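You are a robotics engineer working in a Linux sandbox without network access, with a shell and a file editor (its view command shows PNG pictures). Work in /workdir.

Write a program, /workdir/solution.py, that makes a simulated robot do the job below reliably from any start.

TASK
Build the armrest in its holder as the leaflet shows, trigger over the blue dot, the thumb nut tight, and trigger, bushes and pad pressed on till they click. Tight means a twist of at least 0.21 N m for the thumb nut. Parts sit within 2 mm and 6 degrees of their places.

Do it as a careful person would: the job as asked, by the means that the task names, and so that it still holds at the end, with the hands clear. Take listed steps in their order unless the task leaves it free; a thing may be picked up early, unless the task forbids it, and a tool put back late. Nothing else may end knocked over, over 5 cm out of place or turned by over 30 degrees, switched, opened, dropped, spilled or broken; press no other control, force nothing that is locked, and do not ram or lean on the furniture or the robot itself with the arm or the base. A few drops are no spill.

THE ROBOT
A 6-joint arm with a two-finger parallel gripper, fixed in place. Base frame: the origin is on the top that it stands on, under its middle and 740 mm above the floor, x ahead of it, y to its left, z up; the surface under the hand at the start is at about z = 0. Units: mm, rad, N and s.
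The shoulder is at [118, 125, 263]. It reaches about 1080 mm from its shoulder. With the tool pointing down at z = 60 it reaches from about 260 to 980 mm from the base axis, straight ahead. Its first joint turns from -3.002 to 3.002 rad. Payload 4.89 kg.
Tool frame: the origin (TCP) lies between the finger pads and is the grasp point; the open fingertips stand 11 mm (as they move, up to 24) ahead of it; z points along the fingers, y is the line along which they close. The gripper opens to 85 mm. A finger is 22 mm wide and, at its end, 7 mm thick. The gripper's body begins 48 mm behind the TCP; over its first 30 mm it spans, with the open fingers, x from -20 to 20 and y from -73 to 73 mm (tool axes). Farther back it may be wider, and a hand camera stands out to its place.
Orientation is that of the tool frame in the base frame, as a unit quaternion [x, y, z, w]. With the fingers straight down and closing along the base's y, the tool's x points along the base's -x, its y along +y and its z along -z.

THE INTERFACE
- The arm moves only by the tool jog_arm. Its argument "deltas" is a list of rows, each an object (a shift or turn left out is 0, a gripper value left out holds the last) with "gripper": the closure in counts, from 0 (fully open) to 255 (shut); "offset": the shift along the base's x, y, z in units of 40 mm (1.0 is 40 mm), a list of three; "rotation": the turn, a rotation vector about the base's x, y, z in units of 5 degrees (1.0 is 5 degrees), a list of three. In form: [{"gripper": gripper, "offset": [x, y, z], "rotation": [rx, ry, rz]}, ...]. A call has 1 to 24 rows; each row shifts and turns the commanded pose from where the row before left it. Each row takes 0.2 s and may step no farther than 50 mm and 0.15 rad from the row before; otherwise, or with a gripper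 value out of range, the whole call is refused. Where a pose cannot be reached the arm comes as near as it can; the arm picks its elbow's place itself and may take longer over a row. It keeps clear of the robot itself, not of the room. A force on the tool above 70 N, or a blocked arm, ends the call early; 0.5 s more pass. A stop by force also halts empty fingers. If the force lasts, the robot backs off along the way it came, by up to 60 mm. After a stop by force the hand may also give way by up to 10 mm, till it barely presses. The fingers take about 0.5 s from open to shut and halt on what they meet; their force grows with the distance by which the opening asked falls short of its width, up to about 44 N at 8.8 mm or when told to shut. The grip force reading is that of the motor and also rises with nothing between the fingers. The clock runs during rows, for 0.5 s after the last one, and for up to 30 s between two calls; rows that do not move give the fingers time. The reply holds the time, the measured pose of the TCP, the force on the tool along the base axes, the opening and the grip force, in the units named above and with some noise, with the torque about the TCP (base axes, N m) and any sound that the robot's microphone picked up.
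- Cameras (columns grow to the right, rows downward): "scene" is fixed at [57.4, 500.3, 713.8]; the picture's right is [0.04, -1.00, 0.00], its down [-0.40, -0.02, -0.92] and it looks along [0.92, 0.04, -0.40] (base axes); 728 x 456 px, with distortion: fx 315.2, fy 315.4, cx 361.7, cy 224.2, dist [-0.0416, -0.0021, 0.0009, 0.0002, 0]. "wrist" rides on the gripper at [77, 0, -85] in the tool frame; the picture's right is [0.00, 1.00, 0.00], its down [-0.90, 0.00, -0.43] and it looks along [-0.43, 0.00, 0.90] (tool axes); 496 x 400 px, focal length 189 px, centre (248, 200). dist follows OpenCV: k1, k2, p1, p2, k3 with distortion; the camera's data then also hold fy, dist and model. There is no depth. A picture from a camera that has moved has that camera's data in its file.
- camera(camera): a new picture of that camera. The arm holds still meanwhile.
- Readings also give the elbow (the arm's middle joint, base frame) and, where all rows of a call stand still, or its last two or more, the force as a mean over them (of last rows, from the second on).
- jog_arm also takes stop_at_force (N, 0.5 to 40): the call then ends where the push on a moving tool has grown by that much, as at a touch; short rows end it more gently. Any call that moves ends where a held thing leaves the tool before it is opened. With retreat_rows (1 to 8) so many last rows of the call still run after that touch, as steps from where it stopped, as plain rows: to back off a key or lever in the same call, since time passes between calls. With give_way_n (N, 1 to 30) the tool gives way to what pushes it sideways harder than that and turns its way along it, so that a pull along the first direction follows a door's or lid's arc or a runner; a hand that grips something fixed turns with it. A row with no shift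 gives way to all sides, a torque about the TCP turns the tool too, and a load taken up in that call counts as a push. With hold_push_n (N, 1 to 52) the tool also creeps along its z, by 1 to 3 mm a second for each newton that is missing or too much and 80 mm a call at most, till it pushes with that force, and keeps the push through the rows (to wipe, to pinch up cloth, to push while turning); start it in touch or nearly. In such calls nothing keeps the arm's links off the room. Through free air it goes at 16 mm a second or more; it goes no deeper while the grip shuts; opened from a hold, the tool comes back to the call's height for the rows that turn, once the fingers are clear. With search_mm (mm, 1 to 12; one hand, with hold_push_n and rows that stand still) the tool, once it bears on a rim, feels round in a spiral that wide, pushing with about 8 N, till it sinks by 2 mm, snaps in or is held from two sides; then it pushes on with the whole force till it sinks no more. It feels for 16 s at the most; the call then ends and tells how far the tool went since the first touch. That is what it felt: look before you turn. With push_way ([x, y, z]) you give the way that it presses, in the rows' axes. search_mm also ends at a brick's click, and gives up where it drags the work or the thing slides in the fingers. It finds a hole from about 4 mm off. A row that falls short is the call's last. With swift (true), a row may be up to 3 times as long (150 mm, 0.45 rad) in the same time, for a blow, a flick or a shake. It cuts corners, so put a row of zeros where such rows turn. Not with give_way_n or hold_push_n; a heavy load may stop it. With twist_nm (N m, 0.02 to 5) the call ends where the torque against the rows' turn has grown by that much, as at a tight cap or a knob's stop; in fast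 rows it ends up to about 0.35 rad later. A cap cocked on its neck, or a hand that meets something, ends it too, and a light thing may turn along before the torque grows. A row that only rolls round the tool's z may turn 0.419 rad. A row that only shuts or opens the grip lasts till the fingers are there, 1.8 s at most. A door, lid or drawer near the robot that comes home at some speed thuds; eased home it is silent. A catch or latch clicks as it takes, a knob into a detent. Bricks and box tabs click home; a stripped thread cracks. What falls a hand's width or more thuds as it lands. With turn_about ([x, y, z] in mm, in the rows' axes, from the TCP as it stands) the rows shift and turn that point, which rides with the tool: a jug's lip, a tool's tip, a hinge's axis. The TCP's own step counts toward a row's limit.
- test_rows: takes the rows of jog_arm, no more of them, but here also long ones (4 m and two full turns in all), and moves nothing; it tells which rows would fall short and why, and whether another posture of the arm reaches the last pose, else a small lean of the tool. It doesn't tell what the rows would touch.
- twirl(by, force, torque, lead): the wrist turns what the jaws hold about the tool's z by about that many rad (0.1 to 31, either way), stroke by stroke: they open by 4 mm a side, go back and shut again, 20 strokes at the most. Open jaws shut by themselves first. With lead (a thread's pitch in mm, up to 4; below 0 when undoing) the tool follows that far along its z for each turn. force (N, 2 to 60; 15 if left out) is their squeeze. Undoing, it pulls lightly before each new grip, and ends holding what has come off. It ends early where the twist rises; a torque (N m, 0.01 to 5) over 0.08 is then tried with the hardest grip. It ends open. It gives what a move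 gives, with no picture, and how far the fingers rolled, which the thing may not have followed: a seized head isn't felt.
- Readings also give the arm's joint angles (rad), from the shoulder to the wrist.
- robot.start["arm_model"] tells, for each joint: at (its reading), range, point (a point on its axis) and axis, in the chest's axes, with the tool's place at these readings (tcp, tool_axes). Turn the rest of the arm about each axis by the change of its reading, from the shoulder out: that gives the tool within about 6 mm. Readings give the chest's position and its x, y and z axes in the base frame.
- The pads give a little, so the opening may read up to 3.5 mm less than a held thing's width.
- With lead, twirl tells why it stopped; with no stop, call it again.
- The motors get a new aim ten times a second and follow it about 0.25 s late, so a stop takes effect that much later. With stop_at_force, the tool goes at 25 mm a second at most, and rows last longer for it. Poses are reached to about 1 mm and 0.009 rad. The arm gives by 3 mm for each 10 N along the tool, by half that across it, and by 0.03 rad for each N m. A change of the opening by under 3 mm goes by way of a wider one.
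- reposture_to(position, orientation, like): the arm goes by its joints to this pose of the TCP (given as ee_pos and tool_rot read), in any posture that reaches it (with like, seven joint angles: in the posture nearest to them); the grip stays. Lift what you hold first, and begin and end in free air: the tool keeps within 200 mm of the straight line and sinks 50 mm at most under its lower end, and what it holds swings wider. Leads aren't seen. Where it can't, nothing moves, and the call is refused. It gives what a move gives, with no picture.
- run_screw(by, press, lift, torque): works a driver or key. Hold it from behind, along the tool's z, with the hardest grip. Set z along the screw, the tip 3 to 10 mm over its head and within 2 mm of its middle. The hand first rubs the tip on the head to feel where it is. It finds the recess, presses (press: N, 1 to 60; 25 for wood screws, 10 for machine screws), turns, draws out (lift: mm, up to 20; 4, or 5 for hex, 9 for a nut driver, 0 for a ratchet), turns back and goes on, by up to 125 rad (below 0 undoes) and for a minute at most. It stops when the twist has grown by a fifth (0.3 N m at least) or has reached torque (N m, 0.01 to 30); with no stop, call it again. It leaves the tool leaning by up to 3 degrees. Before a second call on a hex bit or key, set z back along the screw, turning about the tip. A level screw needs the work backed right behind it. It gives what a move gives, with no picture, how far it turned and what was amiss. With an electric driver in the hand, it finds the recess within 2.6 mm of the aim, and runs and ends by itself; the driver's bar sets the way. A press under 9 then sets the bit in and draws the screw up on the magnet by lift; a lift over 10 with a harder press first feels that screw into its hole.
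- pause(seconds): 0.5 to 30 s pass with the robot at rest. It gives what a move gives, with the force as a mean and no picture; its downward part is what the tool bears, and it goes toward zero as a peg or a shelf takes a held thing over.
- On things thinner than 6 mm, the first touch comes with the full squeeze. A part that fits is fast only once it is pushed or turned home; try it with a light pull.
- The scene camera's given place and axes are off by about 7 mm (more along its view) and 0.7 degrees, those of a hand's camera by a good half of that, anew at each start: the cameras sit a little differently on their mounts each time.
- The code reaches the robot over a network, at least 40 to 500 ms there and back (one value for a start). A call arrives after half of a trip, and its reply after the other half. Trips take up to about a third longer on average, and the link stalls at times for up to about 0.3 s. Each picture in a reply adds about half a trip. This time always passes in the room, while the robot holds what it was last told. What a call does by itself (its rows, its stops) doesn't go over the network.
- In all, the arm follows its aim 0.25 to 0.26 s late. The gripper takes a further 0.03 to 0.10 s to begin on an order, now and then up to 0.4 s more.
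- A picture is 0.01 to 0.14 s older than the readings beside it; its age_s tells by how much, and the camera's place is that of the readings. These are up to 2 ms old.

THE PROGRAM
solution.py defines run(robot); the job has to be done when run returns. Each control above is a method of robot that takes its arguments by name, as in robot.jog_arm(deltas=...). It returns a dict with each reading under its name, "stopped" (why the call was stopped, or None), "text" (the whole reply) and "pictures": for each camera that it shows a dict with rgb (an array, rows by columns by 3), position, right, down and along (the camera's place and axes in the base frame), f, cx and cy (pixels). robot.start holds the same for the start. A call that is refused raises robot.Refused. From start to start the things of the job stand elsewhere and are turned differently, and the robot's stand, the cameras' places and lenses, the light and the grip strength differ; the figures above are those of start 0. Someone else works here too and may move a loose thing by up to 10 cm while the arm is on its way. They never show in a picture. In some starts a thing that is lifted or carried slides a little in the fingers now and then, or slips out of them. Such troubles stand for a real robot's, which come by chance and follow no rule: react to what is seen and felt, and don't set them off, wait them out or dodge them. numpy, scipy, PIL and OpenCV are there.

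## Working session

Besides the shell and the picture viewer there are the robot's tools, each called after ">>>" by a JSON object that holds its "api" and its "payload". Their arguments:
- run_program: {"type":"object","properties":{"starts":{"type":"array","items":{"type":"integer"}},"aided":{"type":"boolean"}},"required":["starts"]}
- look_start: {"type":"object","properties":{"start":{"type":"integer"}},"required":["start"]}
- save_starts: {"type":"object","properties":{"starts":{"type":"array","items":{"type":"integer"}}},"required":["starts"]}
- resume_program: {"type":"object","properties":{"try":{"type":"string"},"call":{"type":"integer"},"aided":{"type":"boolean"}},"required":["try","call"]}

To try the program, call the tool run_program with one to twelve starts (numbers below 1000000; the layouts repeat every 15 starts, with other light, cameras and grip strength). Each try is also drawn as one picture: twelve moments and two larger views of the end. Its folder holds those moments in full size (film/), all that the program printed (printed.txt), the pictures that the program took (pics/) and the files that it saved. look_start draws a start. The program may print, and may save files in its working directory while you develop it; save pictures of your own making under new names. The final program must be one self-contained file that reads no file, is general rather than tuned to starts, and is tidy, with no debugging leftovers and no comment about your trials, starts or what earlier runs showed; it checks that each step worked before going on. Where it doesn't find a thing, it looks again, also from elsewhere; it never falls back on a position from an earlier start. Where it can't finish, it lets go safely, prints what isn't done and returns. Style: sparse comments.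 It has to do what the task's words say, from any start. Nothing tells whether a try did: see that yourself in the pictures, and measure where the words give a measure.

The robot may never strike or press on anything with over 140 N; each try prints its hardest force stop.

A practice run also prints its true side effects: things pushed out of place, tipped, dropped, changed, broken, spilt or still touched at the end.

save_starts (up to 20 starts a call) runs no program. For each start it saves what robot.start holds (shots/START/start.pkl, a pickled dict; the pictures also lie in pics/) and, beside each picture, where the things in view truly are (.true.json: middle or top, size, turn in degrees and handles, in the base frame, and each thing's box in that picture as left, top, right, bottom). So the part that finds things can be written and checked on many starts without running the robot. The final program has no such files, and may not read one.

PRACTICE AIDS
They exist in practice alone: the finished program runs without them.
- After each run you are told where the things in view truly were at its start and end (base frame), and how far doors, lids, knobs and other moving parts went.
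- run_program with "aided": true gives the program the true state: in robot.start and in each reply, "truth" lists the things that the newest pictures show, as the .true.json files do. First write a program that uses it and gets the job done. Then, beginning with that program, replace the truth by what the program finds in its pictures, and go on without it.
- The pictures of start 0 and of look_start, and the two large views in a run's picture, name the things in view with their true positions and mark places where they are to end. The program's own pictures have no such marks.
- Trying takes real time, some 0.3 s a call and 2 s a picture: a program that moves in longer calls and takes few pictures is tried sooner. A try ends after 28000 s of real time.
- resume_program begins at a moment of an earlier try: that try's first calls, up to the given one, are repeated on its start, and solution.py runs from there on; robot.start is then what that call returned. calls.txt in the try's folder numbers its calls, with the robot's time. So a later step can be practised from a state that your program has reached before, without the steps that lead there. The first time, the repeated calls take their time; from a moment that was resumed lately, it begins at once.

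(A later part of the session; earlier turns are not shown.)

```bash
cd /workdir && cat src/i_job.py src/g_grips.py
```

```text
# ---------------------------------------------------------------- the job

# Where a part goes on its base; the height over its seat at which it meets its hole or pin; the height
# from which it may be left to drop; the force that presses it home, if it clicks.
Seat = collections.namedtuple("Seat", "kind base x z entry drop press")
LEAFLET_STEPS = [
    Seat(COLUMN, HOLDER, 0, 8, 32, 0, 0),
    Seat(SLEEVE, HOLDER, 0, 57, 71, 0, 0),
    Seat(TRIGGER, SLEEVE, WINDOW_X, 53, 34, 0, 12),
    Seat(PLUNGER, SLEEVE, -PLUNGER_X, 78.3, 8.7, 5, 0),
    Seat(PLUNGER, SLEEVE, PLUNGER_X, 78.3, 8.7, 5, 0),
    Seat(RING, SLEEVE, 0, 87, 25, 8, 0),
    Seat(PLATE, SLEEVE, 0, 91, 21, 3, 0),
    Seat(WASHER, SLEEVE, 0, 98, 14, 6, 0),
    Seat(NUT, SLEEVE, 0, 100.3, 11.7, 0, 0),
    Seat(BUSH, PLATE, -PIN_X, 7, 11, 0, 20),
    Seat(BUSH, PLATE, PIN_X, 7, 11, 0, 20),
    Seat(PAD, PLATE, 0, 7.3, 15.7, 0, 25),
]
THREAD_LENGTH, THREAD_LEAD, TIGHT = 6.4, 1.25, 0.3
WOBBLE = stiffness([1.5, 1.5, 0.2], [0.4, 0.4, 1.5])


class Job(Worker):
    def __init__(self, robot):
        super().__init__(robot)
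        self.to_do, self.done = list(LEAFLET_STEPS), []
        self.goes = collections.Counter()
        self.dot_seen = self.disturbed = False

    def place_of(self, seat):
        """The pose of a part in its seat; as it will be, if its base is not built in yet."""
        base = self.room.one(seat.base)
        if seat.base is HOLDER or base and base.built_in:
            return base.pose @ pose([seat.x, 0, seat.z])
        return self.place_of(next(s for s in LEAFLET_STEPS if s.kind is seat.base)) @ pose([seat.x, 0, seat.z])

    def find_dot(self, views):
        """Turns the holder's x toward the blue dot, if the pictures show it."""
        holder = self.room.one(HOLDER)
        blue = Evidence("blue", views, [np.zeros_like(view.green) for view in views])
        spot = at_height(circle(4, DOT_X, count=8), HOLDER_PLATE_TOP)
        ways = [holder.pose, holder.pose @ HALF_TURN]
        scores = [blue.at(apply(T, spot)).mean() for T in ways]
        covered = any(thing.distance(apply(T, spot)).min() < 10 for thing in self.room.loose([TRIGGER]) for T in ways)
        if abs(scores[0] - scores[1]) > 0.3 and not covered:
            holder.pose, self.dot_seen = ways[np.argmax(scores)], True

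    def gets_shut_in(self, thing):
        """Whether the armrest, by the time that it needs this part, stands over it or bars the way to it."""
        room, kinds = self.room, [seat.kind for seat in self.to_do]
        if thing.distance(room.one(HOLDER).middle[None], 300.0)[0] > 220 and norm(thing.middle - SHOULDER) < 850:
            return False
        earlier = self.to_do[:kinds.index(thing.kind)]
        ghosts = [Thing(seat.kind, self.place_of(seat)) for seat in earlier]
        later = room.changed(without=room.loose([seat.kind for seat in earlier]), adding=ghosts)
        above = np.concatenate([apply(thing.pose, SKINS[thing.kind]) + Z * z for z in range(10, 170, 12)])
        if any(ghost.distance(above).min() < 8 for ghost in ghosts):
            return True
        then, now = plan_aside(later, thing), plan_aside(room, thing)
        return then is None or now is not None and then.cost > now.cost + 2.5

    def clear_site(self):
        """Sets aside the parts that would be hard to get at later on."""
        room, middle = self.room, self.room.one(HOLDER).middle
        kinds = {seat.kind for seat in self.to_do} - {self.to_do[0].kind}
        for thing in sorted(room.loose(kinds), key=lambda thing: norm(thing.middle - middle)):
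            for _ in range(5):
                if thing not in room.things or thing.moves > 1 or not (self.gets_shut_in(thing) and self.set_aside(thing)):
                    break

    def plan_build(self, room, thing, seat):
        lifts, twins = np.unique(np.linspace(0, seat.drop, 3)), seat.kind.twins
        goals = [shifted(T, lift * Z) for lift in lifts for T in self.place_of(seat) @ twins]
        grips = [grip for grip in GRIPS[seat.kind] if grip.exact]
        return plan_move(room, thing, grips, goals, np.repeat(0.12 * lifts, len(twins)), seat.entry + HOVER)

    def follow(self, base, views):
        """The armrest has some play in its holder: refits the base, and moves what is built with it."""
        room, before = self.room, base.pose
        if base.kind is not HOLDER:
            fit([base], views, (4, 3, 2), WOBBLE, room.things)
            if edge_support(base, views, room.things) < 0.35:
                base.pose = before
            for thing in room.things:
                if thing.built_in and thing is not base:
                    thing.pose = base.pose @ inverse(before) @ thing.pose

    def height(self, seat):
        """How far the held part is over its seat."""
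        self.check_grip()
        return self.load[0].middle[2] - apply(self.place_of(seat), seat.kind.shape.middle)[2]

    def feel_in(self, seat, target):
        """Lowers the held part to this height over its seat, feeling for the hole if it meets a rim."""
        arm, down = self.arm, [0, 0, -1]
        stop = THREAD_LENGTH * (seat.kind is NUT)
        enough = min(stop + seat.drop + 2.5, seat.entry - 2.5)
        for push in (8, 14, None):
            arm.shift(-Z * (self.height(seat) - (target or stop / 2 - 2)), step=4, stop_at_force=4)
            if enough < self.height(seat) < seat.entry - 3:
                self.check_load()
            if self.height(seat) < enough:
                return True
            if self.height(seat) > seat.entry + 3 or push is None:
                return False
            arm.rest(2, hold_push_n=max(push, seat.press), search_mm=3, push_way=down)
            if self.height(seat) < enough:
                return True
            arm.relax()

    def insert(self, seat):
        arm, base = self.arm, self.room.one(seat.base)
        relative = inverse(self.place_of(seat)) @ self.plan.goal
        target = round((apply(relative, seat.kind.shape.middle) - seat.kind.shape.middle)[2], 1)

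        def over(height):
            return shifted(self.place_of(seat) @ relative, (height - target) * Z)

        for _ in range(3):
            self.follow(base, [self.carry(over(seat.entry + HOVER))])
            arm.move(over(seat.entry + 9) @ inverse(self.load[1]), step=10, rest=1)
            self.follow(base, [self.check_load()])
            if self.holds_at(over(seat.entry + 9)):
                arm.settle(over(seat.entry + 5) @ inverse(self.load[1]))
                if self.feel_in(seat, target):
                    return
            arm.relax()
            arm.shift(Z * (seat.entry + HOVER - self.height(seat)), step=10)
        raise Setback(f"the {seat.kind.name} does not go into its place")

    def turn_back(self, seat):
        """A part that does not catch may be the wrong way up. It is drawn off, to be turned over."""
        self.arm.relax()
        if seat.kind in TWO_FACED and self.comes_free(seat.entry + HOVER - self.height(seat)):
            thing, held = self.load
            self.load = thing, held @ thing.kind.flip
            raise Setback(f"the {seat.kind.name} does not catch")

    def press_home(self, seat):
        """Presses the held part on, harder each time, till it has clicked."""
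        for share in (1, 1.5, 2):
            self.arm.rest(5, hold_push_n=min(50, share * seat.press), push_way=[0, 0, -1])
            if self.arm.clicks:
                break
        else:
            self.turn_back(seat)
        self.let_go()
        return self.arm.clicks > 0

    def tighten(self, seat):
        """Runs the held nut down its thread till it takes the full twist."""
        arm = self.arm
        if self.height(seat) < 0.8 * THREAD_LENGTH:
            self.turn_back(seat)
        self.load = None
        arm.relax()
        for _ in range(4):
            arm.twirl(by=18, force=15, torque=TIGHT, lead=THREAD_LEAD)
            if arm.stopped:
                break
        tight = "rose to the torque" in (arm.stopped or "")
        arm.shift(35 * Z, step=12)
        return tight

    def is_at(self, thing, wanted, above=0.0):
        """Whether a part has this pose, or stands no more than so much straight above it."""
        kind = thing.kind
        off = thing.middle - apply(wanted, kind.shape.middle)
        askew = min(norm(turn_of((inverse(wanted) @ thing.pose @ twin)[:3, :3])) for twin in kind.twins)
        if kind.symmetry == 0:
            askew = min(angle_between(thing.up, side * wanted[:3, 2]) for side in (1, -1)[:1 + kind.reversible])
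        slack = 2.5 if kind is PAD else 1.8
        return norm(off[:2]) < 2.5 and -slack < off[2] < above + slack and askew < 5 * DEG

    def sits(self, thing, seat):
        """Looks whether a part is in its seat, and not on the rim or half way in."""
        room = self.room
        thing.pose = self.place_of(seat)
        views = self.look_at(thing)
        self.follow(room.one(seat.base), views)
        wanted, fitted = self.place_of(seat), []
        for share in (0, 0.5, 1):
            thing.pose = shifted(wanted, share * seat.entry * Z)
            fit([thing], views, (4, 3, 2), stiffness([3, 3, 3], [1.5, 1.5, 5]), room.things)
            fitted.append(thing.pose)
        likeliest(thing, fitted, views, room.things)
        right_way_up = thing.kind is not PLUNGER or ball_vote(thing, views, room.things) > -0.3
        return self.is_at(thing, wanted) and edge_support(thing, views, room.things) > 0.35 and right_way_up

    def fasten(self, seat):
        """Finishes a step with the part in its place, lets go, and tells whether the part felt fast."""
        if seat.kind is NUT:
            return self.tighten(seat)
        if seat.press:
            return self.press_home(seat)
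        self.let_go()
        return True

    def try_step(self, seat):
        """One go at a step of the leaflet. It may only bring the part nearer."""
        room, holder, kind = self.room, self.room.one(HOLDER), seat.kind
        for lost in list(self.lost_at):
            self.seek(lost)
        if kind is SLEEVE and not self.dot_seen:
            self.find_dot(self.look_at(holder, 4))
            if not self.dot_seen:
                self.set_aside(min(room.loose(), key=lambda thing: norm(thing.middle - holder.middle)))
                return
        if kind in (COLUMN, SLEEVE, PLATE):
            self.clear_site()
        place = self.place_of(seat)
        thing = min(room.loose([kind]) or [self.seek(kind)], key=lambda thing: norm(thing.middle - place[:3, 3]))
        if self.disturbed and self.done and self.undone(thing, seat):
            return
        views = self.study(thing)
        started = self.is_at(thing, place, THREAD_LENGTH if kind is NUT else 0)
        done = started and kind is not NUT and (self.arm.clicks > 0 or not seat.press)
        if not done:
            plan = self.plan_build(room, thing, seat)
            if plan is None:
                if not (thing.moves and self.clear_way(thing, place[:3, 3], lambda r: self.plan_build(r, thing, seat))
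                        or self.set_aside(thing, views)):
                    raise Setback(f"the hand cannot get at the {kind.name}")
                return
            self.take(thing, plan, views)
            self.disturbed = True
            if not started:
                self.lift()
                self.insert(seat)
            fast = self.fasten(seat)
            done = self.sits(thing, seat) and fast
        if done:
            thing.built_in, self.disturbed = True, False
            self.done.append((thing, self.to_do.pop(0)))

    def undone(self, thing, seat):
        """After a failed go at a step, looks whether that has moved the loose-fitting part before it."""
        last, before = self.done[-1]
        if before.press or before.kind is NUT or norm(thing.middle - self.place_of(seat)[:3, 3]) < 100:
            return False
        self.disturbed = False
        if not (self.sits(last, before) or self.sits(last, before)):
            last.built_in = False
            self.to_do.insert(0, self.done.pop()[1])
        return not last.built_in

    def recover(self):
        """Frees the hand after a setback: what it holds is put down in the open, or else where it is."""
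        arm, room = self.arm, self.room
        arm.relax()
        if self.load:
            thing, held = self.load
            grip = copy.copy(self.plan.grip)
            grip.pose = inverse(held)
            try:
                goals, extra = resting_goals(room, thing, stances_of(thing.kind))
                costs = reach_costs(thing.kind, [grip], goals)[:, 0] + extra - 10 * goals[:, 2, 2]
                costs = crowding_costs(room, thing, grip, goals, costs, 25.0)[0]
                self.put_down(goals[costs.argmin()])
            except Setback:
                if self.load:
                    arm.shift(-Z * arm.place[2], step=5, stop_at_force=4)
                    self.let_go()

    def build(self):
        self.find_dot(self.survey())
        while self.to_do:
            self.do_step(self.to_do[0])

    def do_step(self, seat):
        """Tries a step till it is done, or till an earlier one has to be done again."""
        trouble, troubles = f"the {seat.kind.name} does not sit right", []
        self.arm.clicks = 0
        while self.to_do[:1] == [seat]:
            self.goes[seat] += 1
            if self.goes[seat] > 30 or troubles.count(trouble) > (3 if self.lost_at else 7):
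                raise Setback(trouble)
            try:
                self.try_step(seat)
            except (Setback, ValueError) as setback:
                trouble = str(setback)
                troubles.append(trouble)
                self.recover()


def run(robot):
    job = Job(robot)
    try:
        job.build()
        print("The armrest is built.")
    except Exception as trouble:
        print(f"Stopped: {trouble}. Not built in:", ", ".join(seat.kind.name for seat in job.to_do))
    with contextlib.suppress(Setback):
        job.recover()
        job.rise(300)


# ---------------------------------------------------------------- planning grips

class Grip:
    """A way to hold a part. The fingers lean from straight down about their closing line, reach past the
    point by depth and may stand aside of it. An exact grip is good enough to build the part in."""

    def __init__(self, kind, point, closing, width, lean, depth, aside, cost, exact):
        approach = turn(closing * lean * DEG) @ (np.cross(closing, X) if closing[2] else -Z)
        axes = np.column_stack([np.cross(closing, approach), closing, approach])
        self.pose = pose(point + approach * (depth - fingertip(width)) + aside * axes[:, 0], axes)
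        self.kind, self.point, self.width, self.cost, self.exact = kind, np.array(point), width, cost, exact

    def clears(self, width, distances):
        centres, radii, _ = hand_balls(width)
        points = spread(np.array([backed(self.pose, distance) for distance in distances]), centres)
< truncated lines 316-340 >
... itertools.product(points.items(), depths.items(), (asides or {0: 0}).items(), leans,
                                    (1, -1) if kind.symmetry == 1 else (1,))
        return [Grip(kind, [x, 0, z], side * closing, width, lean, depth, aside, cost + c1 + c2 + c3,
                     abs(lean) <= exact and abs(x) < 30 and not (aside and kind is NUT))
                for ((x, z), c1), (depth, c2), (aside, c3), lean, side in options]

    def along(xs, z, step):
        return {(x, z): abs(x) / step for x in xs}

    edge = {0: 0, -5.5: 1, 5.5: 1}
    if kind is COLUMN:
        return [grip for closing, width, cost in [(Y, 21, 0), (X, 46, 0.2)] for grip in
                family(closing, width, {(0, 105): 0}, {15: 0, 6: 1.5}, None, 90, 60, cost)
                + family(closing, width, {(0, 85): 1, (0, 60): 1}, {6: 0, 2: 1}, None, 90, 60, cost)]
    if kind is SLEEVE:
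        grips = family(Y, 44, along([-28, 0, 25, 50], 80, 40), {10: 0, 3: 1.5}, None, 180, 45)
        for closing, width in [(Y, 35), (X, 59)]:
            grips += family(closing, width, {(0, 25): 1, (0, 45): 0}, {8: 0, 0: 1}, None, 180, cost=3)
        for a in range(0, 180, 15):
            grips += family(turn(Z * a * DEG) @ Y, 8, {(0, 102): 0}, {6: 0}, None, 90, cost=4)
        return grips
    if kind is TRIGGER:
        return (family(Y, 24, {(0, 39): 0}, {3.5: 0, 1: 1.5}, edge, 180, 15)
                + family(X, 18, {(0, 39): 0}, {3.5: 0, 1: 1.5}, edge, 180, 15, 0.3)
                + family(Y, 16, {(0, 18): 0}, {3: 0, 0: 1}, edge, 180, cost=2)
                + family(X, 12, {(0, 18): 0}, {3: 0, 0: 1}, edge, 180, cost=2))
    if kind is PLUNGER:
        corner = {-7.5: 1.5, 7.5: 1.5}
        return (family(Y, 12, {(0, 8): 0}, {3.5: 0, 1.5: 1.5}, {0: 0, -4: 0.7, 4: 0.7, **corner}, 105, 105)
                + family(Y, 12, {(0, 4): 0}, {3.5: 0, 1: 1.5}, {0: 0, **corner}, 180, least=120)
                + family(Y, 12, {(0, 10.5): 1.5}, {3.5: 0}, corner, 30, least=30))
    if kind is RING:
        return family(Y, 36, {(0, 2): 0}, {9: 0, 3.5: 1, 1.2: 2.5, -1: 4}, edge, 45, 30)
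    if kind is WASHER:
        return family(Y, 24, {(0, 1.25): 0}, {7: 0, 3: 1, 0.7: 2.5, -1.5: 4}, edge, 45, 30)
    if kind is NUT:
        return family(Y, 28, {(0, 6): 0}, {3.5: 0, 1: 1, -1.5: 2.5}, edge, 180, 0)
    if kind is BUSH:
        return family(Y, 30, {(0, 8): 0}, {4: 0, 1: 1, -2: 2.5}, edge, 180, 15)
    if kind is PLATE:
        points = along([0, -15, 15, -35, 35, -55, 55], 3.5, 40)
        grips = family(Y, 44, points, {2.5: 0, -0.5: 1.5, -3.5: 3}, None, 180, 30)
        for skew, width, depth in [(0, 44, 6), (-29, 42, 7), (29, 42, 7)]:
            grips += family(turn(X * skew * DEG) @ Y, width, points, {depth: 0}, None, 180, cost=skew ** 2 / 900, least=105)
        return grips + family(Z, 7, along([0, -20, 20], 3.5, 40), {-4: 0, -10: 1}, None, 180, cost=2)
    points = along([0, -25, 25, -50, 50, -75, 75], 14, 40)
    return (family(Y, 56, points, {9: 0, 3: 1, -3: 2.5}, None, 180, 15)
            + family(Z, 29, along([0, -40, 40], 14.5, 40), {0: 0, -10: 1}, None, 180, cost=2))


GRIPS = {kind: grips_for(kind) for kind in PARTS}
WEIGHTS = {COLUMN: 2.1, SLEEVE: 1.7, PLATE: 3.0, PAD: 1.5}
HEADINGS = range(0, 360, 20)


def discomfort(tools):
    """A cost for tool poses that lean or are near the ends of the arm's range; infinite beyond them."""
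    q, lean = joints_for(tools), np.arccos(np.clip(-tools[..., 2, 2], -1, 1)) / (30 * DEG)
    cost = 3 * np.maximum(0, 0.45 - q[..., 2]) + np.maximum(0, np.abs(q[..., 5]) - 2.2) + 0.15 * np.abs(q[..., 5])
    return np.where(allowed(q), cost + lean + 0.3 * lean ** 2, np.inf)


def over_table(grips, poses):
    """For each pose of a part and each grip: whether the hand stays above the table."""
    ups, which = np.unique(np.round(poses[:, 2], 3), axis=0, return_inverse=True)
    lowest = []
    for grip, spare in itertools.product(grips, (0, 6)):
        centres, radii, _ = hand_balls(grip.width + spare)
        lowest.append((ups[:, :3] @ apply(grip.pose, centres).T - radii - 3 * (radii > 10)).min(1) + ups[:, 3])
    return np.minimum(lowest[::2], lowest[1::2]).T[which.ravel()] > 0.3


def reach_costs(kind, grips, poses, rise=25.0):
    """For each pose of a part and each grip: the discomfort, and a cost for the weight's leverage."""
    costs, (i, k) = np.full((len(poses), len(grips)), np.inf), np.nonzero(over_table(grips, poses))
    tools = poses[i] @ np.array([grip.pose for grip in grips])[k]
    levers = (poses[i, :3, :3] @ (kind.shape.middle - np.array([grip.point for grip in grips]))[k, :, None])[..., 0]
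    costs[i, k] = (np.maximum.reduce([discomfort(t) for t in (tools, shifted(tools, rise * Z), backed(tools, 35))])
                   + WEIGHTS.get(kind, 0.2) * np.abs(np.sum(np.cross(levers, Z) * tools[:, :3, 1], -1)) / 40)
    return costs


def crowding_costs(room, thing, grip, poses, costs, rise):
    """Adds a cost for what stands round the hand at each pose of the part; gives the opening to use too."""
    tools, total, opening = poses @ grip.pose, np.full(len(poses), np.inf), np.zeros(len(poses))
    live = np.flatnonzero(np.isfinite(costs))
    for lift in (0, rise / 3, rise):
        if len(live):
            live = live[room.hand_gap(shifted(tools[live], lift * Z), grip.width, [thing], 2.0) > 0.3]
    for width, extra in grip.openings if len(live) else []:
        some = live[total[live] > costs[live] + extra + 0.5]
        for back in (0, 10, 22, 35):
            if len(some):
                some = some[room.hand_gap(backed(tools[some], back), width, [thing], 2.0) > 0.3]
        if len(some):
            cost = costs[some] + extra + 0.7 * (5 - room.hand_gap(shifted(tools[some], 5 * Z), width, [thing], 5.0))
            cost += 0.2 * (8 - room.hand_gap(shifted(tools[some], 45 * Z), width, [thing], 8.0).clip(0))
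            better = cost < total[some]
            total[some[better]], opening[some[better]] = cost[better], width
    return total, opening


Plan = collections.namedtuple("Plan", "cost grip start opening goal release")


def plan_move(room, thing, grips, goals, extra=0.0, rise=25.0):
    """The best way to take a part and bring it down at one of the goals, each with an extra cost; or None."""
    kind, T, goals = thing.kind, thing.pose, np.array(goals)
    if kind.symmetry == 0:
        T = T @ pose(R=turn(Z * np.arctan2(T[2, 1], T[2, 0])))
    starts = T @ kind.twins
    taking = reach_costs(kind, grips, starts)
    taking += [grip.cost + sum(map(grip.likeness, thing.grips_tried)) for grip in grips]
    giving = reach_costs(kind, grips, goals, rise) + np.reshape(extra, (-1, 1))
    bounds, best = taking.min(0) + giving.min(0), None
    for k in np.argsort(bounds):
        if not bounds[k] < (best.cost - 0.5 if best else np.inf):
            break
        take, openings = crowding_costs(room, thing, grips[k], starts, taking[:, k], 25.0)
        if take.min() + giving[:, k].min() < (best.cost if best else np.inf):
            give, releases = crowding_costs(room, thing, grips[k], goals, giving[:, k], rise)
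            rolls = [np.nan_to_num(joints_for(poses @ grips[k].pose)[:, 5]) for poses in (starts, goals)]
            total = take[:, None] + give + 0.1 * np.abs(rolls[0][:, None] - rolls[1])
            i, j = np.unravel_index(total.argmin(), total.shape)
            if total[i, j] < (best.cost if best else np.inf):
                best = Plan(total[i, j], grips[k], starts[i], openings[i], goals[j], releases[j])
    return best


def free_spots(room, thing, count=2):
    """Places on the table that are easy to reach and have room for a part and the hand round it."""
    spots = room.table.grid(30.0)
    clear = np.min([other.distance(spots + Z * z, 250.0) - 50 * (other.kind in (HOLDER, LEAFLET))
                    for other in room.things + [room.stand] if other is not thing for z in (8, 80)], 0)
    radius = thing.shape.radius
    cost = (((norm(spots) - 620) / 120) ** 2 + norm(spots - thing.middle) / 400 + np.maximum(0, radius + 15 - clear)
            + np.maximum(0, 120 + 0.3 * radius - clear) / 8 + np.maximum(0, radius + 70 - room.table.inset(spots)) / 8)
    found = []
    for _ in range(count):
        found.append(spots[cost.argmin()])
        cost[norm(spots - found[-1]) < 150] = np.inf
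    return found


def stances_of(kind):
    """The ways in which a part can lie, with each of its like sides down."""
    twins = kind.twins[::1 if kind.symmetry else 6]
    return list({tuple(np.round(T[2, :3], 2)): T for rest in kind.rests for T in rest @ twins}.values())


def resting_goals(room, thing, rests):
    """Poses in the open, with a cost for a drop and for a heading that is far from the holder's."""
    goals = np.array([shifted(pose(R=turn(Z * yaw * DEG)) @ rest, spot + Z * lift) for lift in (0.5, 3.0)
                      for spot in free_spots(room, thing) for rest in rests for yaw in HEADINGS])
    askew = 1 - np.cos(thing.kind.symmetry * angle_between(goals[:, :3, 0], room.one(HOLDER).pose[:3, 0]))
    return goals, np.repeat([0.0, 1.5], len(goals) // 2) + 0.4 * askew


def halfway_goals(room, thing):
    """Poses on the way to upright, each with the cost of the moves that must follow. A flat part
    may also be stood on an edge, from which it tips onto its underside."""
    kind, grips = thing.kind, GRIPS[thing.kind]
    twins, stances = kind.twins[::1 if kind.symmetry else 6], stances_of(kind)
    for tilt in [Y * 25, Y * 40, Y * 55, Y * 70, X * 30, X * 45] if kind in SLABS else []:
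        tipped = pose(R=turn(tilt * DEG))
        stances += list(shifted(tipped, -Z * apply(tipped, kind.shape.corners)[:, 2].min()) @ twins)
    goals, extra = resting_goals(room, thing, stances)
    lying = shifted(goals[:len(goals) // 2], -0.5 * Z)
    up = np.abs(lying[:, 2, 2]) if kind.reversible else lying[:, 2, 2]
    onward = np.where(up > (0.2 if kind in SLABS else 0.99), np.arccos(up.clip(-1, 1)) / (15 * DEG), 50.0)
    giving = reach_costs(kind, grips, goals) + extra[:, None] + [g.cost if g.openings else np.inf for g in grips]
    takings = [reach_costs(kind, grips, lying @ twin) for twin in twins]
    for _ in range(2):
        finishing = 4 + (giving + np.tile(onward, 2)[:, None]).min(0)
        for k, (twin, taking) in itertools.product(np.argsort(finishing), zip(twins, takings)):
            costs = taking[:, k] + finishing[k]
            costs[costs > onward - 1] = np.inf
            onward = np.minimum(onward, crowding_costs(room, thing, grips[k], lying @ twin, costs, 25.0)[0])
    by_heading = onward.reshape(-1, len(HEADINGS))
    onward = ndimage.convolve1d(by_heading, [0.1, 0.8, 0.1], mode="wrap").clip(by_heading).ravel()
    return goals, extra + np.tile(onward, 2) + np.random.default_rng().random(len(goals))


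def tipped_over(thing):
    """The pose in which a flat part ends that stands on an edge."""
    corners = thing.corners
    return turned(thing.pose, turn_of(turn_between(thing.up, Z)), corners[corners[:, 2].argmin()])


def plan_aside(room, thing):
    """A way to put a part down in the open: upright if that can be done, or else on the way there."""
    grips = GRIPS[thing.kind]
    return (plan_move(room, thing, grips, *resting_goals(room, thing, thing.kind.rests[:1]))
            or plan_move(room, thing, grips, *halfway_goals(room, thing)))


def plan_drag(room, thing):
    """Two tool poses between which the shut fingers hook a far part's top edge and draw it nearer; or None."""
    outward, points = (thing.middle - SHOULDER) * [1, 1, 0], apply(thing.pose, thing.shape.points)
    if norm(outward) < 900:
        return None
    found = []
    for share, veer in itertools.product((-0.75, -0.5, 0, 0.5, 0.75), range(-45, 46, 15)):
        spot = apply(thing.pose, thing.shape.middle + share * thing.shape.high[0] * X)
        out = turn(Z * veer * DEG) @ unit(outward)
        side, near = np.cross(Z, out), points[norm(points - spot) < 70]
        front = points[np.abs((points - spot) @ side) < 12]
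        stroke = 0
        while stroke < 120 and room.gaps(near - out * (stroke + 30) + 14 * Z, 0.0, [thing]).min() > 0:
            stroke += 30
        for lean, roll, bite in itertools.product((25, 35, 45, 55), range(0, 360, 90), (9, 5)) if stroke else []:
            R = turn(-side * lean * DEG) @ np.column_stack([-out, side, -Z])
            edge = front[np.argmin(front @ R[:, 0])]
            place = edge - side * ((edge - spot) @ side) - R[:, 0] * (7.5 if roll % 180 else 11)
            tool = pose(place + R[:, 2] * (bite - fingertip(0)), R @ turn(Z * roll * DEG))
            cost = discomfort(tool) + abs(veer) / 40 - stroke / 30 - 2 * abs(share) - bite / 4
            found.append((cost, tool, -out * stroke))
    for cost, tool, stroke in sorted(found, key=lambda entry: entry[0])[:150]:
        way = np.array([shifted(tool, t * stroke) for t in np.linspace(0, 1, 8)] + [shifted(tool, 20 * Z)])
        if np.isfinite(cost) and room.hand_gap(way, 0.0, [thing]).min() > 2 and room.hand_gap(way[-1:], 0.0)[0] > 2:
            return shifted(way[0], -4 * Z), way[-2]
    return None


def plan_sweep(room, thing):
    """Two tool poses between which the shut fingers push a hemmed-in part toward more room; or None."""
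    points, rng = apply(thing.pose, SKINS[thing.kind]), np.random.default_rng()
    leans = [np.zeros(3)] + [turn(Z * a * DEG) @ X * lean * DEG for a in range(0, 360, 45) for lean in (25, 50)]
    tall = [other for other in room.things if other is not thing and other.kind not in BOARDS]
    low, high = points[:, 2].min(), points[:, 2].max()
    starts, strokes, costs = [], [], []
    for heading in range(0, 360, 30):
        way, free = turn(Z * heading * DEG) @ X, 0
        while free < 60 and room.gaps(points + way * (free + 15) + 3 * Z, 0.0, [thing]).min() > -1:
            free += 15
        end = thing.middle + way * free
        roomy = min([other.distance(end[None] + Z * z, 100.0)[0] for other in tall for z in (0, 100)] + [100])
        back = ((points - thing.middle) @ way).min() - 14
        for lean, roll, share in itertools.product(leans, range(0, 360, 90), (0.25, 0.6)) if free else []:
            R = turn(lean) @ turn(Z * (heading + roll) * DEG) @ DOWN
            tip = (thing.middle + way * back) * [1, 1, 0] + Z * (low + min(share * (high - low), 20 * share))
            starts.append(pose(tip + Z * norm(R[2, :2] * [11, 7.5]) - R[:, 2] * fingertip(0), R))
            strokes.append(way * (free + 6))
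            costs.append(share - free / 15 - roomy / 15 + rng.random())
    if not starts or room.table.inset(thing.middle) < 100:
        return None
    for k in np.argsort(costs + discomfort(np.array(starts)))[:600]:
        way = np.array([shifted(starts[k], t * strokes[k]) for t in np.linspace(0, 1, 6)])
        if room.hand_gap(way, 0.0, [thing], 3.0).min() > 1.2 and room.hand_gap(
                np.array([shifted(way[0], z * Z) for z in (0, 10, 20)]), 0.0, (), 3.0).min() > 1.2:
            return way[0], way[-1]
    return None
```

```bash
cd /workdir && cat src/a_geometry.py src/b_parts.py
```

```text
"""Builds the armrest in its holder, from parts that lie about on the table.

The hand camera finds each part by its colour and fits a model of it to the edges in several
pictures. Grips and paths are planned against those models, and each part is felt into its place.
Units are mm, rad and N. A pose is a 4 x 4 matrix.
"""
import collections
import contextlib
import copy
import functools
import itertools

import cv2
import numpy as np
from scipy import ndimage
from scipy.spatial import ConvexHull
from scipy.spatial.transform import Rotation

cv2.setNumThreads(1)
X, Y, Z = np.eye(3)
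DEG = np.pi / 180
HALF_TURN = np.diag([-1.0, -1.0, 1.0, 1.0])


# ---------------------------------------------------------------- geometry

def norm(v):
    return np.linalg.norm(v, axis=-1)


def unit(v):
    v = np.asarray(v, float)
    return v / (norm(v)[..., None] + 1e-12)


def turn(vector):
    return cv2.Rodrigues(np.asarray(vector, float).reshape(3, 1))[0]


def turn_of(R):
    return Rotation.from_matrix(R).as_rotvec()


def turn_between(a, b):
    axis = np.cross(a, b)
    if norm(axis) < 1e-9:
        axis = 1e-9 * unit(np.cross(a, [0.3, 0.5, 0.8]))
    return turn(unit(axis * 1e9) * np.arctan2(norm(axis), np.dot(a, b)))


def angle_between(a, b):
    return np.arccos(np.clip(np.sum(unit(a) * unit(b), -1), -1, 1))


def pose(p=(0, 0, 0), R=None):
    T = np.eye(4)
    T[:3, 3] = p
    if R is not None:
        T[:3, :3] = R
    return T


def inverse(T):
    return pose(-T[:3, 3] @ T[:3, :3], T[:3, :3].T)


def apply(T, points):
    return np.asarray(points, float) @ T[:3, :3].T + T[:3, 3]


def shifted(T, offset):
    return pose(offset) @ T


def turned(T, vector, centre):
    R = turn(vector)
    return pose(centre + R @ (T[:3, 3] - centre), R @ T[:3, :3])


def circle(radius, x=0.0, y=0.0, count=24):
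    a = (np.arange(count) + 0.5) * 2 * np.pi / count
    return np.stack([x + radius * np.cos(a), y + radius * np.sin(a)], 1)


def rectangle(length, width, x=0.0, y=0.0, radius=0.0):
    steps = np.linspace(0, np.pi / 2, 4 if radius < 10 else 6) if radius else [0.0]
    return np.array([[x + sx * (length / 2 - radius) + radius * np.cos(a + k * np.pi / 2),
                      y + sy * (width / 2 - radius) + radius * np.sin(a + k * np.pi / 2)]
                     for k, (sx, sy) in enumerate([(1, 1), (-1, 1), (-1, -1), (1, -1)]) for a in steps])


def at_height(outline, z):
    return np.column_stack([outline, np.full(len(outline), float(z))])


class Solid:
    """A convex body."""

    def __init__(self, corners, colour=None):
        self.corners = np.asarray(corners, float)
        self.colour = colour
        self.hull = ConvexHull(self.corners)
        equations = self.hull.equations
        self.planes = equations[np.unique(np.round(equations, 4) + 0.0, axis=0, return_index=True)[1]]
        self.middle = (self.corners.min(0) + self.corners.max(0)) / 2
        self.radius = norm(self.corners - self.middle).max()

    def edges(self):
        normals, found = self.hull.equations[:, :3], {}
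        for i, (triangle, others) in enumerate(zip(self.hull.simplices, self.hull.neighbors)):
            for k, j in enumerate(others):
                if i < j and normals[i] @ normals[j] < 0.99999:
                    found[tuple(sorted(np.delete(triangle, k)))] = normals[i], normals[j]
        return [(self.corners[a], self.corners[b], *found[a, b]) for a, b in sorted(found)]

    def distance(self, points):
        return (points @ self.planes[:, :3].T + self.planes[:, 3]).max(-1)

    def hides(self, points, eye):
        """Whether the body stands between the eye and each point."""
        start = points @ self.planes[:, :3].T + self.planes[:, 3] + 0.15
        rate = (eye - points) @ self.planes[:, :3].T
        t = -start / np.where(np.abs(rate) < 1e-9, 1e-9, rate)
        enter = np.where(rate <= -1e-9, t, 0).max(1)
        leave = np.where(rate > -1e-9, t, 1).min(1)
        return leave > np.maximum(enter, 0) + 1e-4


def prism(outline, bottom, top, colour=None):
    return Solid(np.vstack([at_height(outline, bottom), at_height(outline, top)]), colour)


def loft(levels, colour=None):
    return Solid(np.vstack([at_height(outline, z) for outline, z in levels]), colour)


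def mark(outline, z, up=1):
    """A closed line on a level face, such as the rim of a hole."""
    return at_height(outline, z), Z * up


class Shape:
    """Convex bodies and marks, with points along all edges that may show in a picture."""

    def __init__(self, solids, marks=(), spacing=3.0):
        self.solids = solids
        self.corners = np.vstack([s.corners for s in solids])
        self.low, self.high = self.corners.min(0), self.corners.max(0)
        self.middle = (self.low + self.high) / 2
        self.radius = norm(self.corners - self.middle).max()
        edges = [edge for s in solids for edge in s.edges()]
        for line, normal in marks:
            ends = zip(line, np.roll(line, -1, 0)) if len(line) > 2 else [line]
            edges += [(a, b, normal, normal) for a, b in ends]
        rows = []
        for a, b, n1, n2 in edges:
            count = max(1, int(round(norm(b - a) / spacing)))
            weight = min(1.0, norm(b - a) / count / spacing)
            rows += [[*(a + (b - a) * (i + 0.5) / count), *unit(b - a), *n1, *n2, weight] for i in range(count)]
        rows = np.array(rows)
        p, n1, n2 = rows[:, :3], rows[:, 6:9], rows[:, 9:12]
        square = np.abs(np.sum(n1 * n2, 1)) < 0.1
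        seam = square & ~self.contains(p + 0.1 * (n1 + n2)) & (
            self.contains(p + 0.1 * (n1 - n2)) | self.contains(p + 0.1 * (n2 - n1)))
        self.keep = ~seam
        rows = rows[self.keep]
        self.points, self.tangents, self.n1, self.n2 = (rows[:, i:i + 3] for i in (0, 3, 6, 9))
        self.weights = rows[:, 12]
        cosine = np.sum(self.n1 * self.n2, 1)
        self.sharp = (cosine < 0.8) | (cosine > 0.99999)

    def distance(self, points):
        return np.min([s.distance(points) for s in self.solids], 0)

    def contains(self, points):
        return self.distance(points) < 0

    def hides(self, points, eye):
        hidden = np.zeros(len(points), bool)
        rays = points - eye
        for s in self.solids:
            t = np.clip(rays @ (s.middle - eye) / np.sum(rays * rays, 1), 0, 1)
            near = ~hidden & (norm(eye + t[:, None] * rays - s.middle) < s.radius)
            if near.any():
                hidden[near] = s.hides(points[near], eye)
        return hidden

    def visible_edges(self, eye):
        """Indices of the edge points that the eye sees, and whether each is on an outline."""
        rays = eye - self.points
        front1, front2 = np.sum(rays * self.n1, 1) > 0, np.sum(rays * self.n2, 1) > 0
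        index = np.flatnonzero((front1 != front2) | (self.sharp & front1))
        index = index[~self.hides(self.points[index], eye)]
        return index, (front1 != front2)[index]


# ---------------------------------------------------------------- the things of the job
# A part's frame has its origin under its middle and z up, as it is built in. The holder's x
# points at the blue dot and the sleeve's x at the trigger's window.

BOARD_TOP = 12.0
PEG_TOP = 24.0
HOLDER_PLATE_TOP = 8.0
SOCKET_TOP = 40.0
HEAD_TOP = 87.0
STUD_TOP = 112.0
WINDOW_X, PLUNGER_X, PIN_X, DOT_X = 80.0, 28.0, 50.0, 47.0


def block(x0, x1, y0, y1, z0, z1, colour=None):
    return prism(rectangle(x1 - x0, y1 - y0, (x0 + x1) / 2, (y0 + y1) / 2), z0, z1, colour)


def peg(radius, x, y, z0, z1, colour=None):
    return prism(circle(radius, x, y, 12), z0, z1, colour)


def disc(radius, height, bore, colour):
    rims = [mark(circle(bore, count=16), height), mark(circle(bore, count=16), 0, -1)]
    return Shape([prism(circle(radius, count=28), 0.2, height - 0.1, colour)], rims, 2.0)


def column_shape():
    body, end = rectangle(45.6, 20.8, radius=3), rectangle(42.6, 17.8, radius=1.5)
    notches = [(np.array([[-6, 10.4 * side, z + rim], [6, 10.4 * side, z + rim]]), Y * side)
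               for side in (-1, 1) for z in range(30, 91, 10) for rim in (-1.2, 1.2)]
    return Shape([loft([(end, 0), (body, 1.5), (body, 118.5), (end, 120)], "steel")], notches)


def sleeve_shape():
    bars = [(68, 73.6, -14, 14), (86.4, 92, -14, 14), (73.6, 86.4, -14, -8.35), (73.6, 86.4, 8.35, 14)]
    solids = [prism(rectangle(57.4, 33.3, radius=4), 0, 72, "black"),
              block(-44.8, 68, -21.8, 21.8, 72, HEAD_TOP, "black"),
              peg(4, 0, 0, HEAD_TOP, STUD_TOP - 0.7, "steel")]
    solids += [block(*bar, 72, HEAD_TOP, "black") for bar in bars]
    return Shape(solids, [mark(circle(6.25, x), HEAD_TOP) for x in (-PLUNGER_X, PLUNGER_X)])


def trigger_shape():
    return Shape([prism(rectangle(11.6, 15.5), 0.3, 35, "blue"),
                  prism(rectangle(17.7, 23.5, radius=2.5), 35, 42.7, "blue")], spacing=2.0)


def plunger_shape():
    ball = loft([(circle(3.3, count=10), 12), (circle(2.3, count=10), 14), (circle(1, count=10), 15)], "steel")
    return Shape([prism(circle(5.9, count=20), 0.3, 12, "brass"), ball], spacing=1.5)


def plate_shape():
    holes = [mark(circle(r, x, count=14), z, up) for r, x in [(3.95, -PLUNGER_X), (4.55, 0), (3.95, PLUNGER_X)]
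             for z, up in [(7, 1), (0.2, -1)]]
    pins = [peg(4, x, 0, 7, 17.6, "steel") for x in (-PIN_X, PIN_X)]
    return Shape([block(-65, 65, -22, 22, 0.2, 7, "steel")] + pins, holes)


def pad_shape():
    steps = np.linspace(0, np.pi / 2, 4)
    levels = [(3 - 3 * np.sin(a), 3 - 3 * np.cos(a)) for a in steps]
    levels += [(10 - 10 * np.cos(a), 19 + 10 * np.sin(a)) for a in steps]
    body = loft([(rectangle(220 - 2 * i, 56 - 2 * i, radius=21 - i), z) for i, z in levels], "black")
    return Shape([body], [mark(rectangle(130, 30), 0, -1)], 5.0)


def holder_shape():
    solids = [block(-69.7, 69.7, -41.9, 41.9, 0.3, HOLDER_PLATE_TOP, "steel"),
              prism(rectangle(64.3, 39.3, radius=1.5), HOLDER_PLATE_TOP, SOCKET_TOP, "steel")]
    solids += [peg(4.9, x, y, HOLDER_PLATE_TOP, 10.3, "steel") for x in (-59, 59) for y in (-31.5, 31.5)]
    marks = [mark(circle(8, DOT_X), HOLDER_PLATE_TOP), mark(rectangle(49.5, 24.5), SOCKET_TOP)]
    return Shape(solids, marks, 4.0)


def parts_board_shape():
    solids = [block(-125, 125, -115, 115, 0.7, 11.5, "wood"), block(-101.5, -78.5, -93.5, -66.5, 11.5, 28, "wood")]
    for x, y, radius, shoulder, top in [(-90, -5, 7, 24, 28), (-30, -5, 8, 18, 23), (30, -5, 8, 18, 27),
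                                        (90, -5, 8, 18, 27), (90, -80, 9.5, 24, 29)]:
        solids += [peg(radius, x, y, 11.5, shoulder, "wood"), peg(3.4, x, y, shoulder, top, "wood")]
    for side in (-1, 1):
        solids += [peg(12, 30 * side, -80, 11.5, 15, "wood"),
                   block(40 * side - 5, 40 * side + 5, 60, 100, 11.5, 24, "wood")]
    return Shape(solids, spacing=6.0)


def sleeve_board_shape():
    return Shape([block(-125, 125, -110, 110, 0.7, 11.5, "wood"), block(56, 114, 43.5, 76.5, 11.5, 37, "wood")],
                 [mark(rectangle(48, 23, 85, 60), 37)], 6.0)


def leaflet_shape():
    return Shape([Solid([[x, y, z] for x in (-210, 210) for y, z in [(-96, 0), (56, 265), (60, 263), (96, 0)]],
                        "paper")], spacing=12.0)


def rest_poses(shape, symmetry, reversible):
    """The ways in which a shape can lie on the table, the upright one first."""
    volumes = [solid.hull.volume for solid in shape.solids]
    centre = np.average([solid.middle for solid in shape.solids], 0, volumes)
    hull, found = Solid(shape.corners), {}
    for plane in sorted(hull.planes, key=lambda plane: (round(plane[2], 3), -abs(plane[:2]).max())):
        down, height = plane[:3], -(centre @ plane[:3] + plane[3])
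        R = turn_between(down, -Z)
        foot = (hull.corners[np.abs(hull.corners @ down + plane[3]) < 0.05] - centre) @ R.T
        if -ConvexHull(foot[:, :2]).equations[:, 2].max() > 0.1 * height:
            x, y, z = np.round(down, 1)
            key = {0: (), 1: (x, y), 2: (abs(x), abs(y))}[symmetry] + (abs(z) if reversible else z,)
            found.setdefault(key, pose(height * Z - R @ centre, R))
    return list(found.values())


class Kind:
    """A sort of thing. Its symmetry is 1, 2 (a half turn about z) or 0 (round)."""

    def __init__(self, name, shape, symmetry, count=1, reversible=False, tumbles=True):
        self.name, self.shape, self.symmetry = name, shape, symmetry
        self.count, self.reversible = count, reversible
        self.colour = shape.solids[0].colour
        self.rests = rest_poses(shape, symmetry, reversible) if tumbles else [pose(-shape.middle * [1, 1, 0])]
        turns = np.linspace(0, 2 * np.pi, symmetry or 24, endpoint=False)
        self.flip = turned(np.eye(4), X * np.pi, shape.solids[0].middle)
        self.twins = np.array([pose(R=turn(Z * a)) @ T for T in [np.eye(4), self.flip][:1 + reversible] for a in turns])


COLUMN = Kind("column", column_shape(), 2, reversible=True)
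SLEEVE = Kind("sleeve", sleeve_shape(), 1)
TRIGGER = Kind("trigger", trigger_shape(), 2)
PLUNGER = Kind("ball plunger", plunger_shape(), 0, count=2)
RING = Kind("glide ring", disc(17.9, 4, 4.6, "white"), 0, reversible=True)
PLATE = Kind("swivel plate", plate_shape(), 2)
WASHER = Kind("washer", disc(11.8, 2.5, 4.8, "steel"), 0, reversible=True)
NUT = Kind("thumb nut", disc(14, 12, 4.6, "brass"), 0)
BUSH = Kind("pad bush", disc(14.9, 16, 4.4, "orange"), 0, count=2)
PAD = Kind("arm pad", pad_shape(), 2)
PAD.rests[-1][2, 3] -= 2.5  # on its back it sinks into its soft top
PARTS = [COLUMN, SLEEVE, TRIGGER, PLUNGER, RING, PLATE, WASHER, NUT, BUSH, PAD]
SLABS = [PLATE, PAD]
TWO_FACED = [NUT, BUSH]  # they look alike from both ends, but may catch only one way up

HOLDER = Kind("holder", holder_shape(), 1, tumbles=False)
PARTS_BOARD = Kind("parts board", parts_board_shape(), 1, tumbles=False)
SLEEVE_BOARD = Kind("sleeve board", sleeve_board_shape(), 1, tumbles=False)
BOARDS = [PARTS_BOARD, SLEEVE_BOARD]
LEAFLET = Kind("leaflet", leaflet_shape(), 1, tumbles=False)
TIN = Kind("grease tin", Shape([prism(circle(44), 0, 72, "tin")], spacing=6.0), 0, tumbles=False)
CARTON = Kind("carton", Shape([block(-70, 70, -50, 50, 0, 70, "wood")], spacing=6.0), 2, tumbles=False)
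STRAYS = [TIN, CARTON]
BYSTANDERS = [LEAFLET] + STRAYS
STAND = Kind("robot stand", Shape([block(-108, 165, -221, 128, 62, 101, "black"), peg(32, -75, -172, 101, 1200)],
                                  spacing=100.0), 1, tumbles=False)


class Thing:
    def __init__(self, kind, T):
        self.kind, self.shape, self.pose = kind, kind.shape, T
        self.built_in, self.moves, self.grips_tried = False, 0, []

    @property
    def middle(self):
        return apply(self.pose, self.shape.middle)

    @property
    def up(self):
        return self.pose[:3, 2]

    @property
    def corners(self):
        return apply(self.pose, self.shape.corners)

    def distance(self, points, within=25.0):
        """Distance of each point from the thing; exact only up to the given range."""
        result = np.full(len(points), float(within))
        local = apply(inverse(self.pose), points)
        near = np.flatnonzero(((local > self.shape.low - within) & (local < self.shape.high + within)).all(1))
        local = local[near]
        for solid in self.shape.solids if len(near) else []:
            close = norm(local - solid.middle) < solid.radius + within
            if close.any():
                result[near[close]] = np.minimum(result[near[close]], solid.distance(local[close]))
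        return result

    def span(self, places):
        """The thing's lowest and highest z over each place; the wrong way round where it is not there."""
        low, high = np.full(len(places), np.inf), np.full(len(places), -np.inf)
        for solid in self.shape.solids:
            normals = solid.planes[:, :3] @ self.pose[:3, :3].T
            rise = np.where(np.abs(normals[:, 2]) < 1e-6, 1e-6, normals[:, 2])
            z = (normals @ self.pose[:3, 3] - solid.planes[:, 3] - places[:, :2] @ normals[:, :2].T) / rise
            bottom, top = z[:, rise < 0].max(1), z[:, rise > 0].min(1)
            hit = top > bottom
            low[hit], high[hit] = np.minimum(low, bottom)[hit], np.maximum(high, top)[hit]
        return low, high

    def hides(self, points, eye):
        back = inverse(self.pose)
        return self.shape.hides(apply(back, points), apply(back, eye))
```

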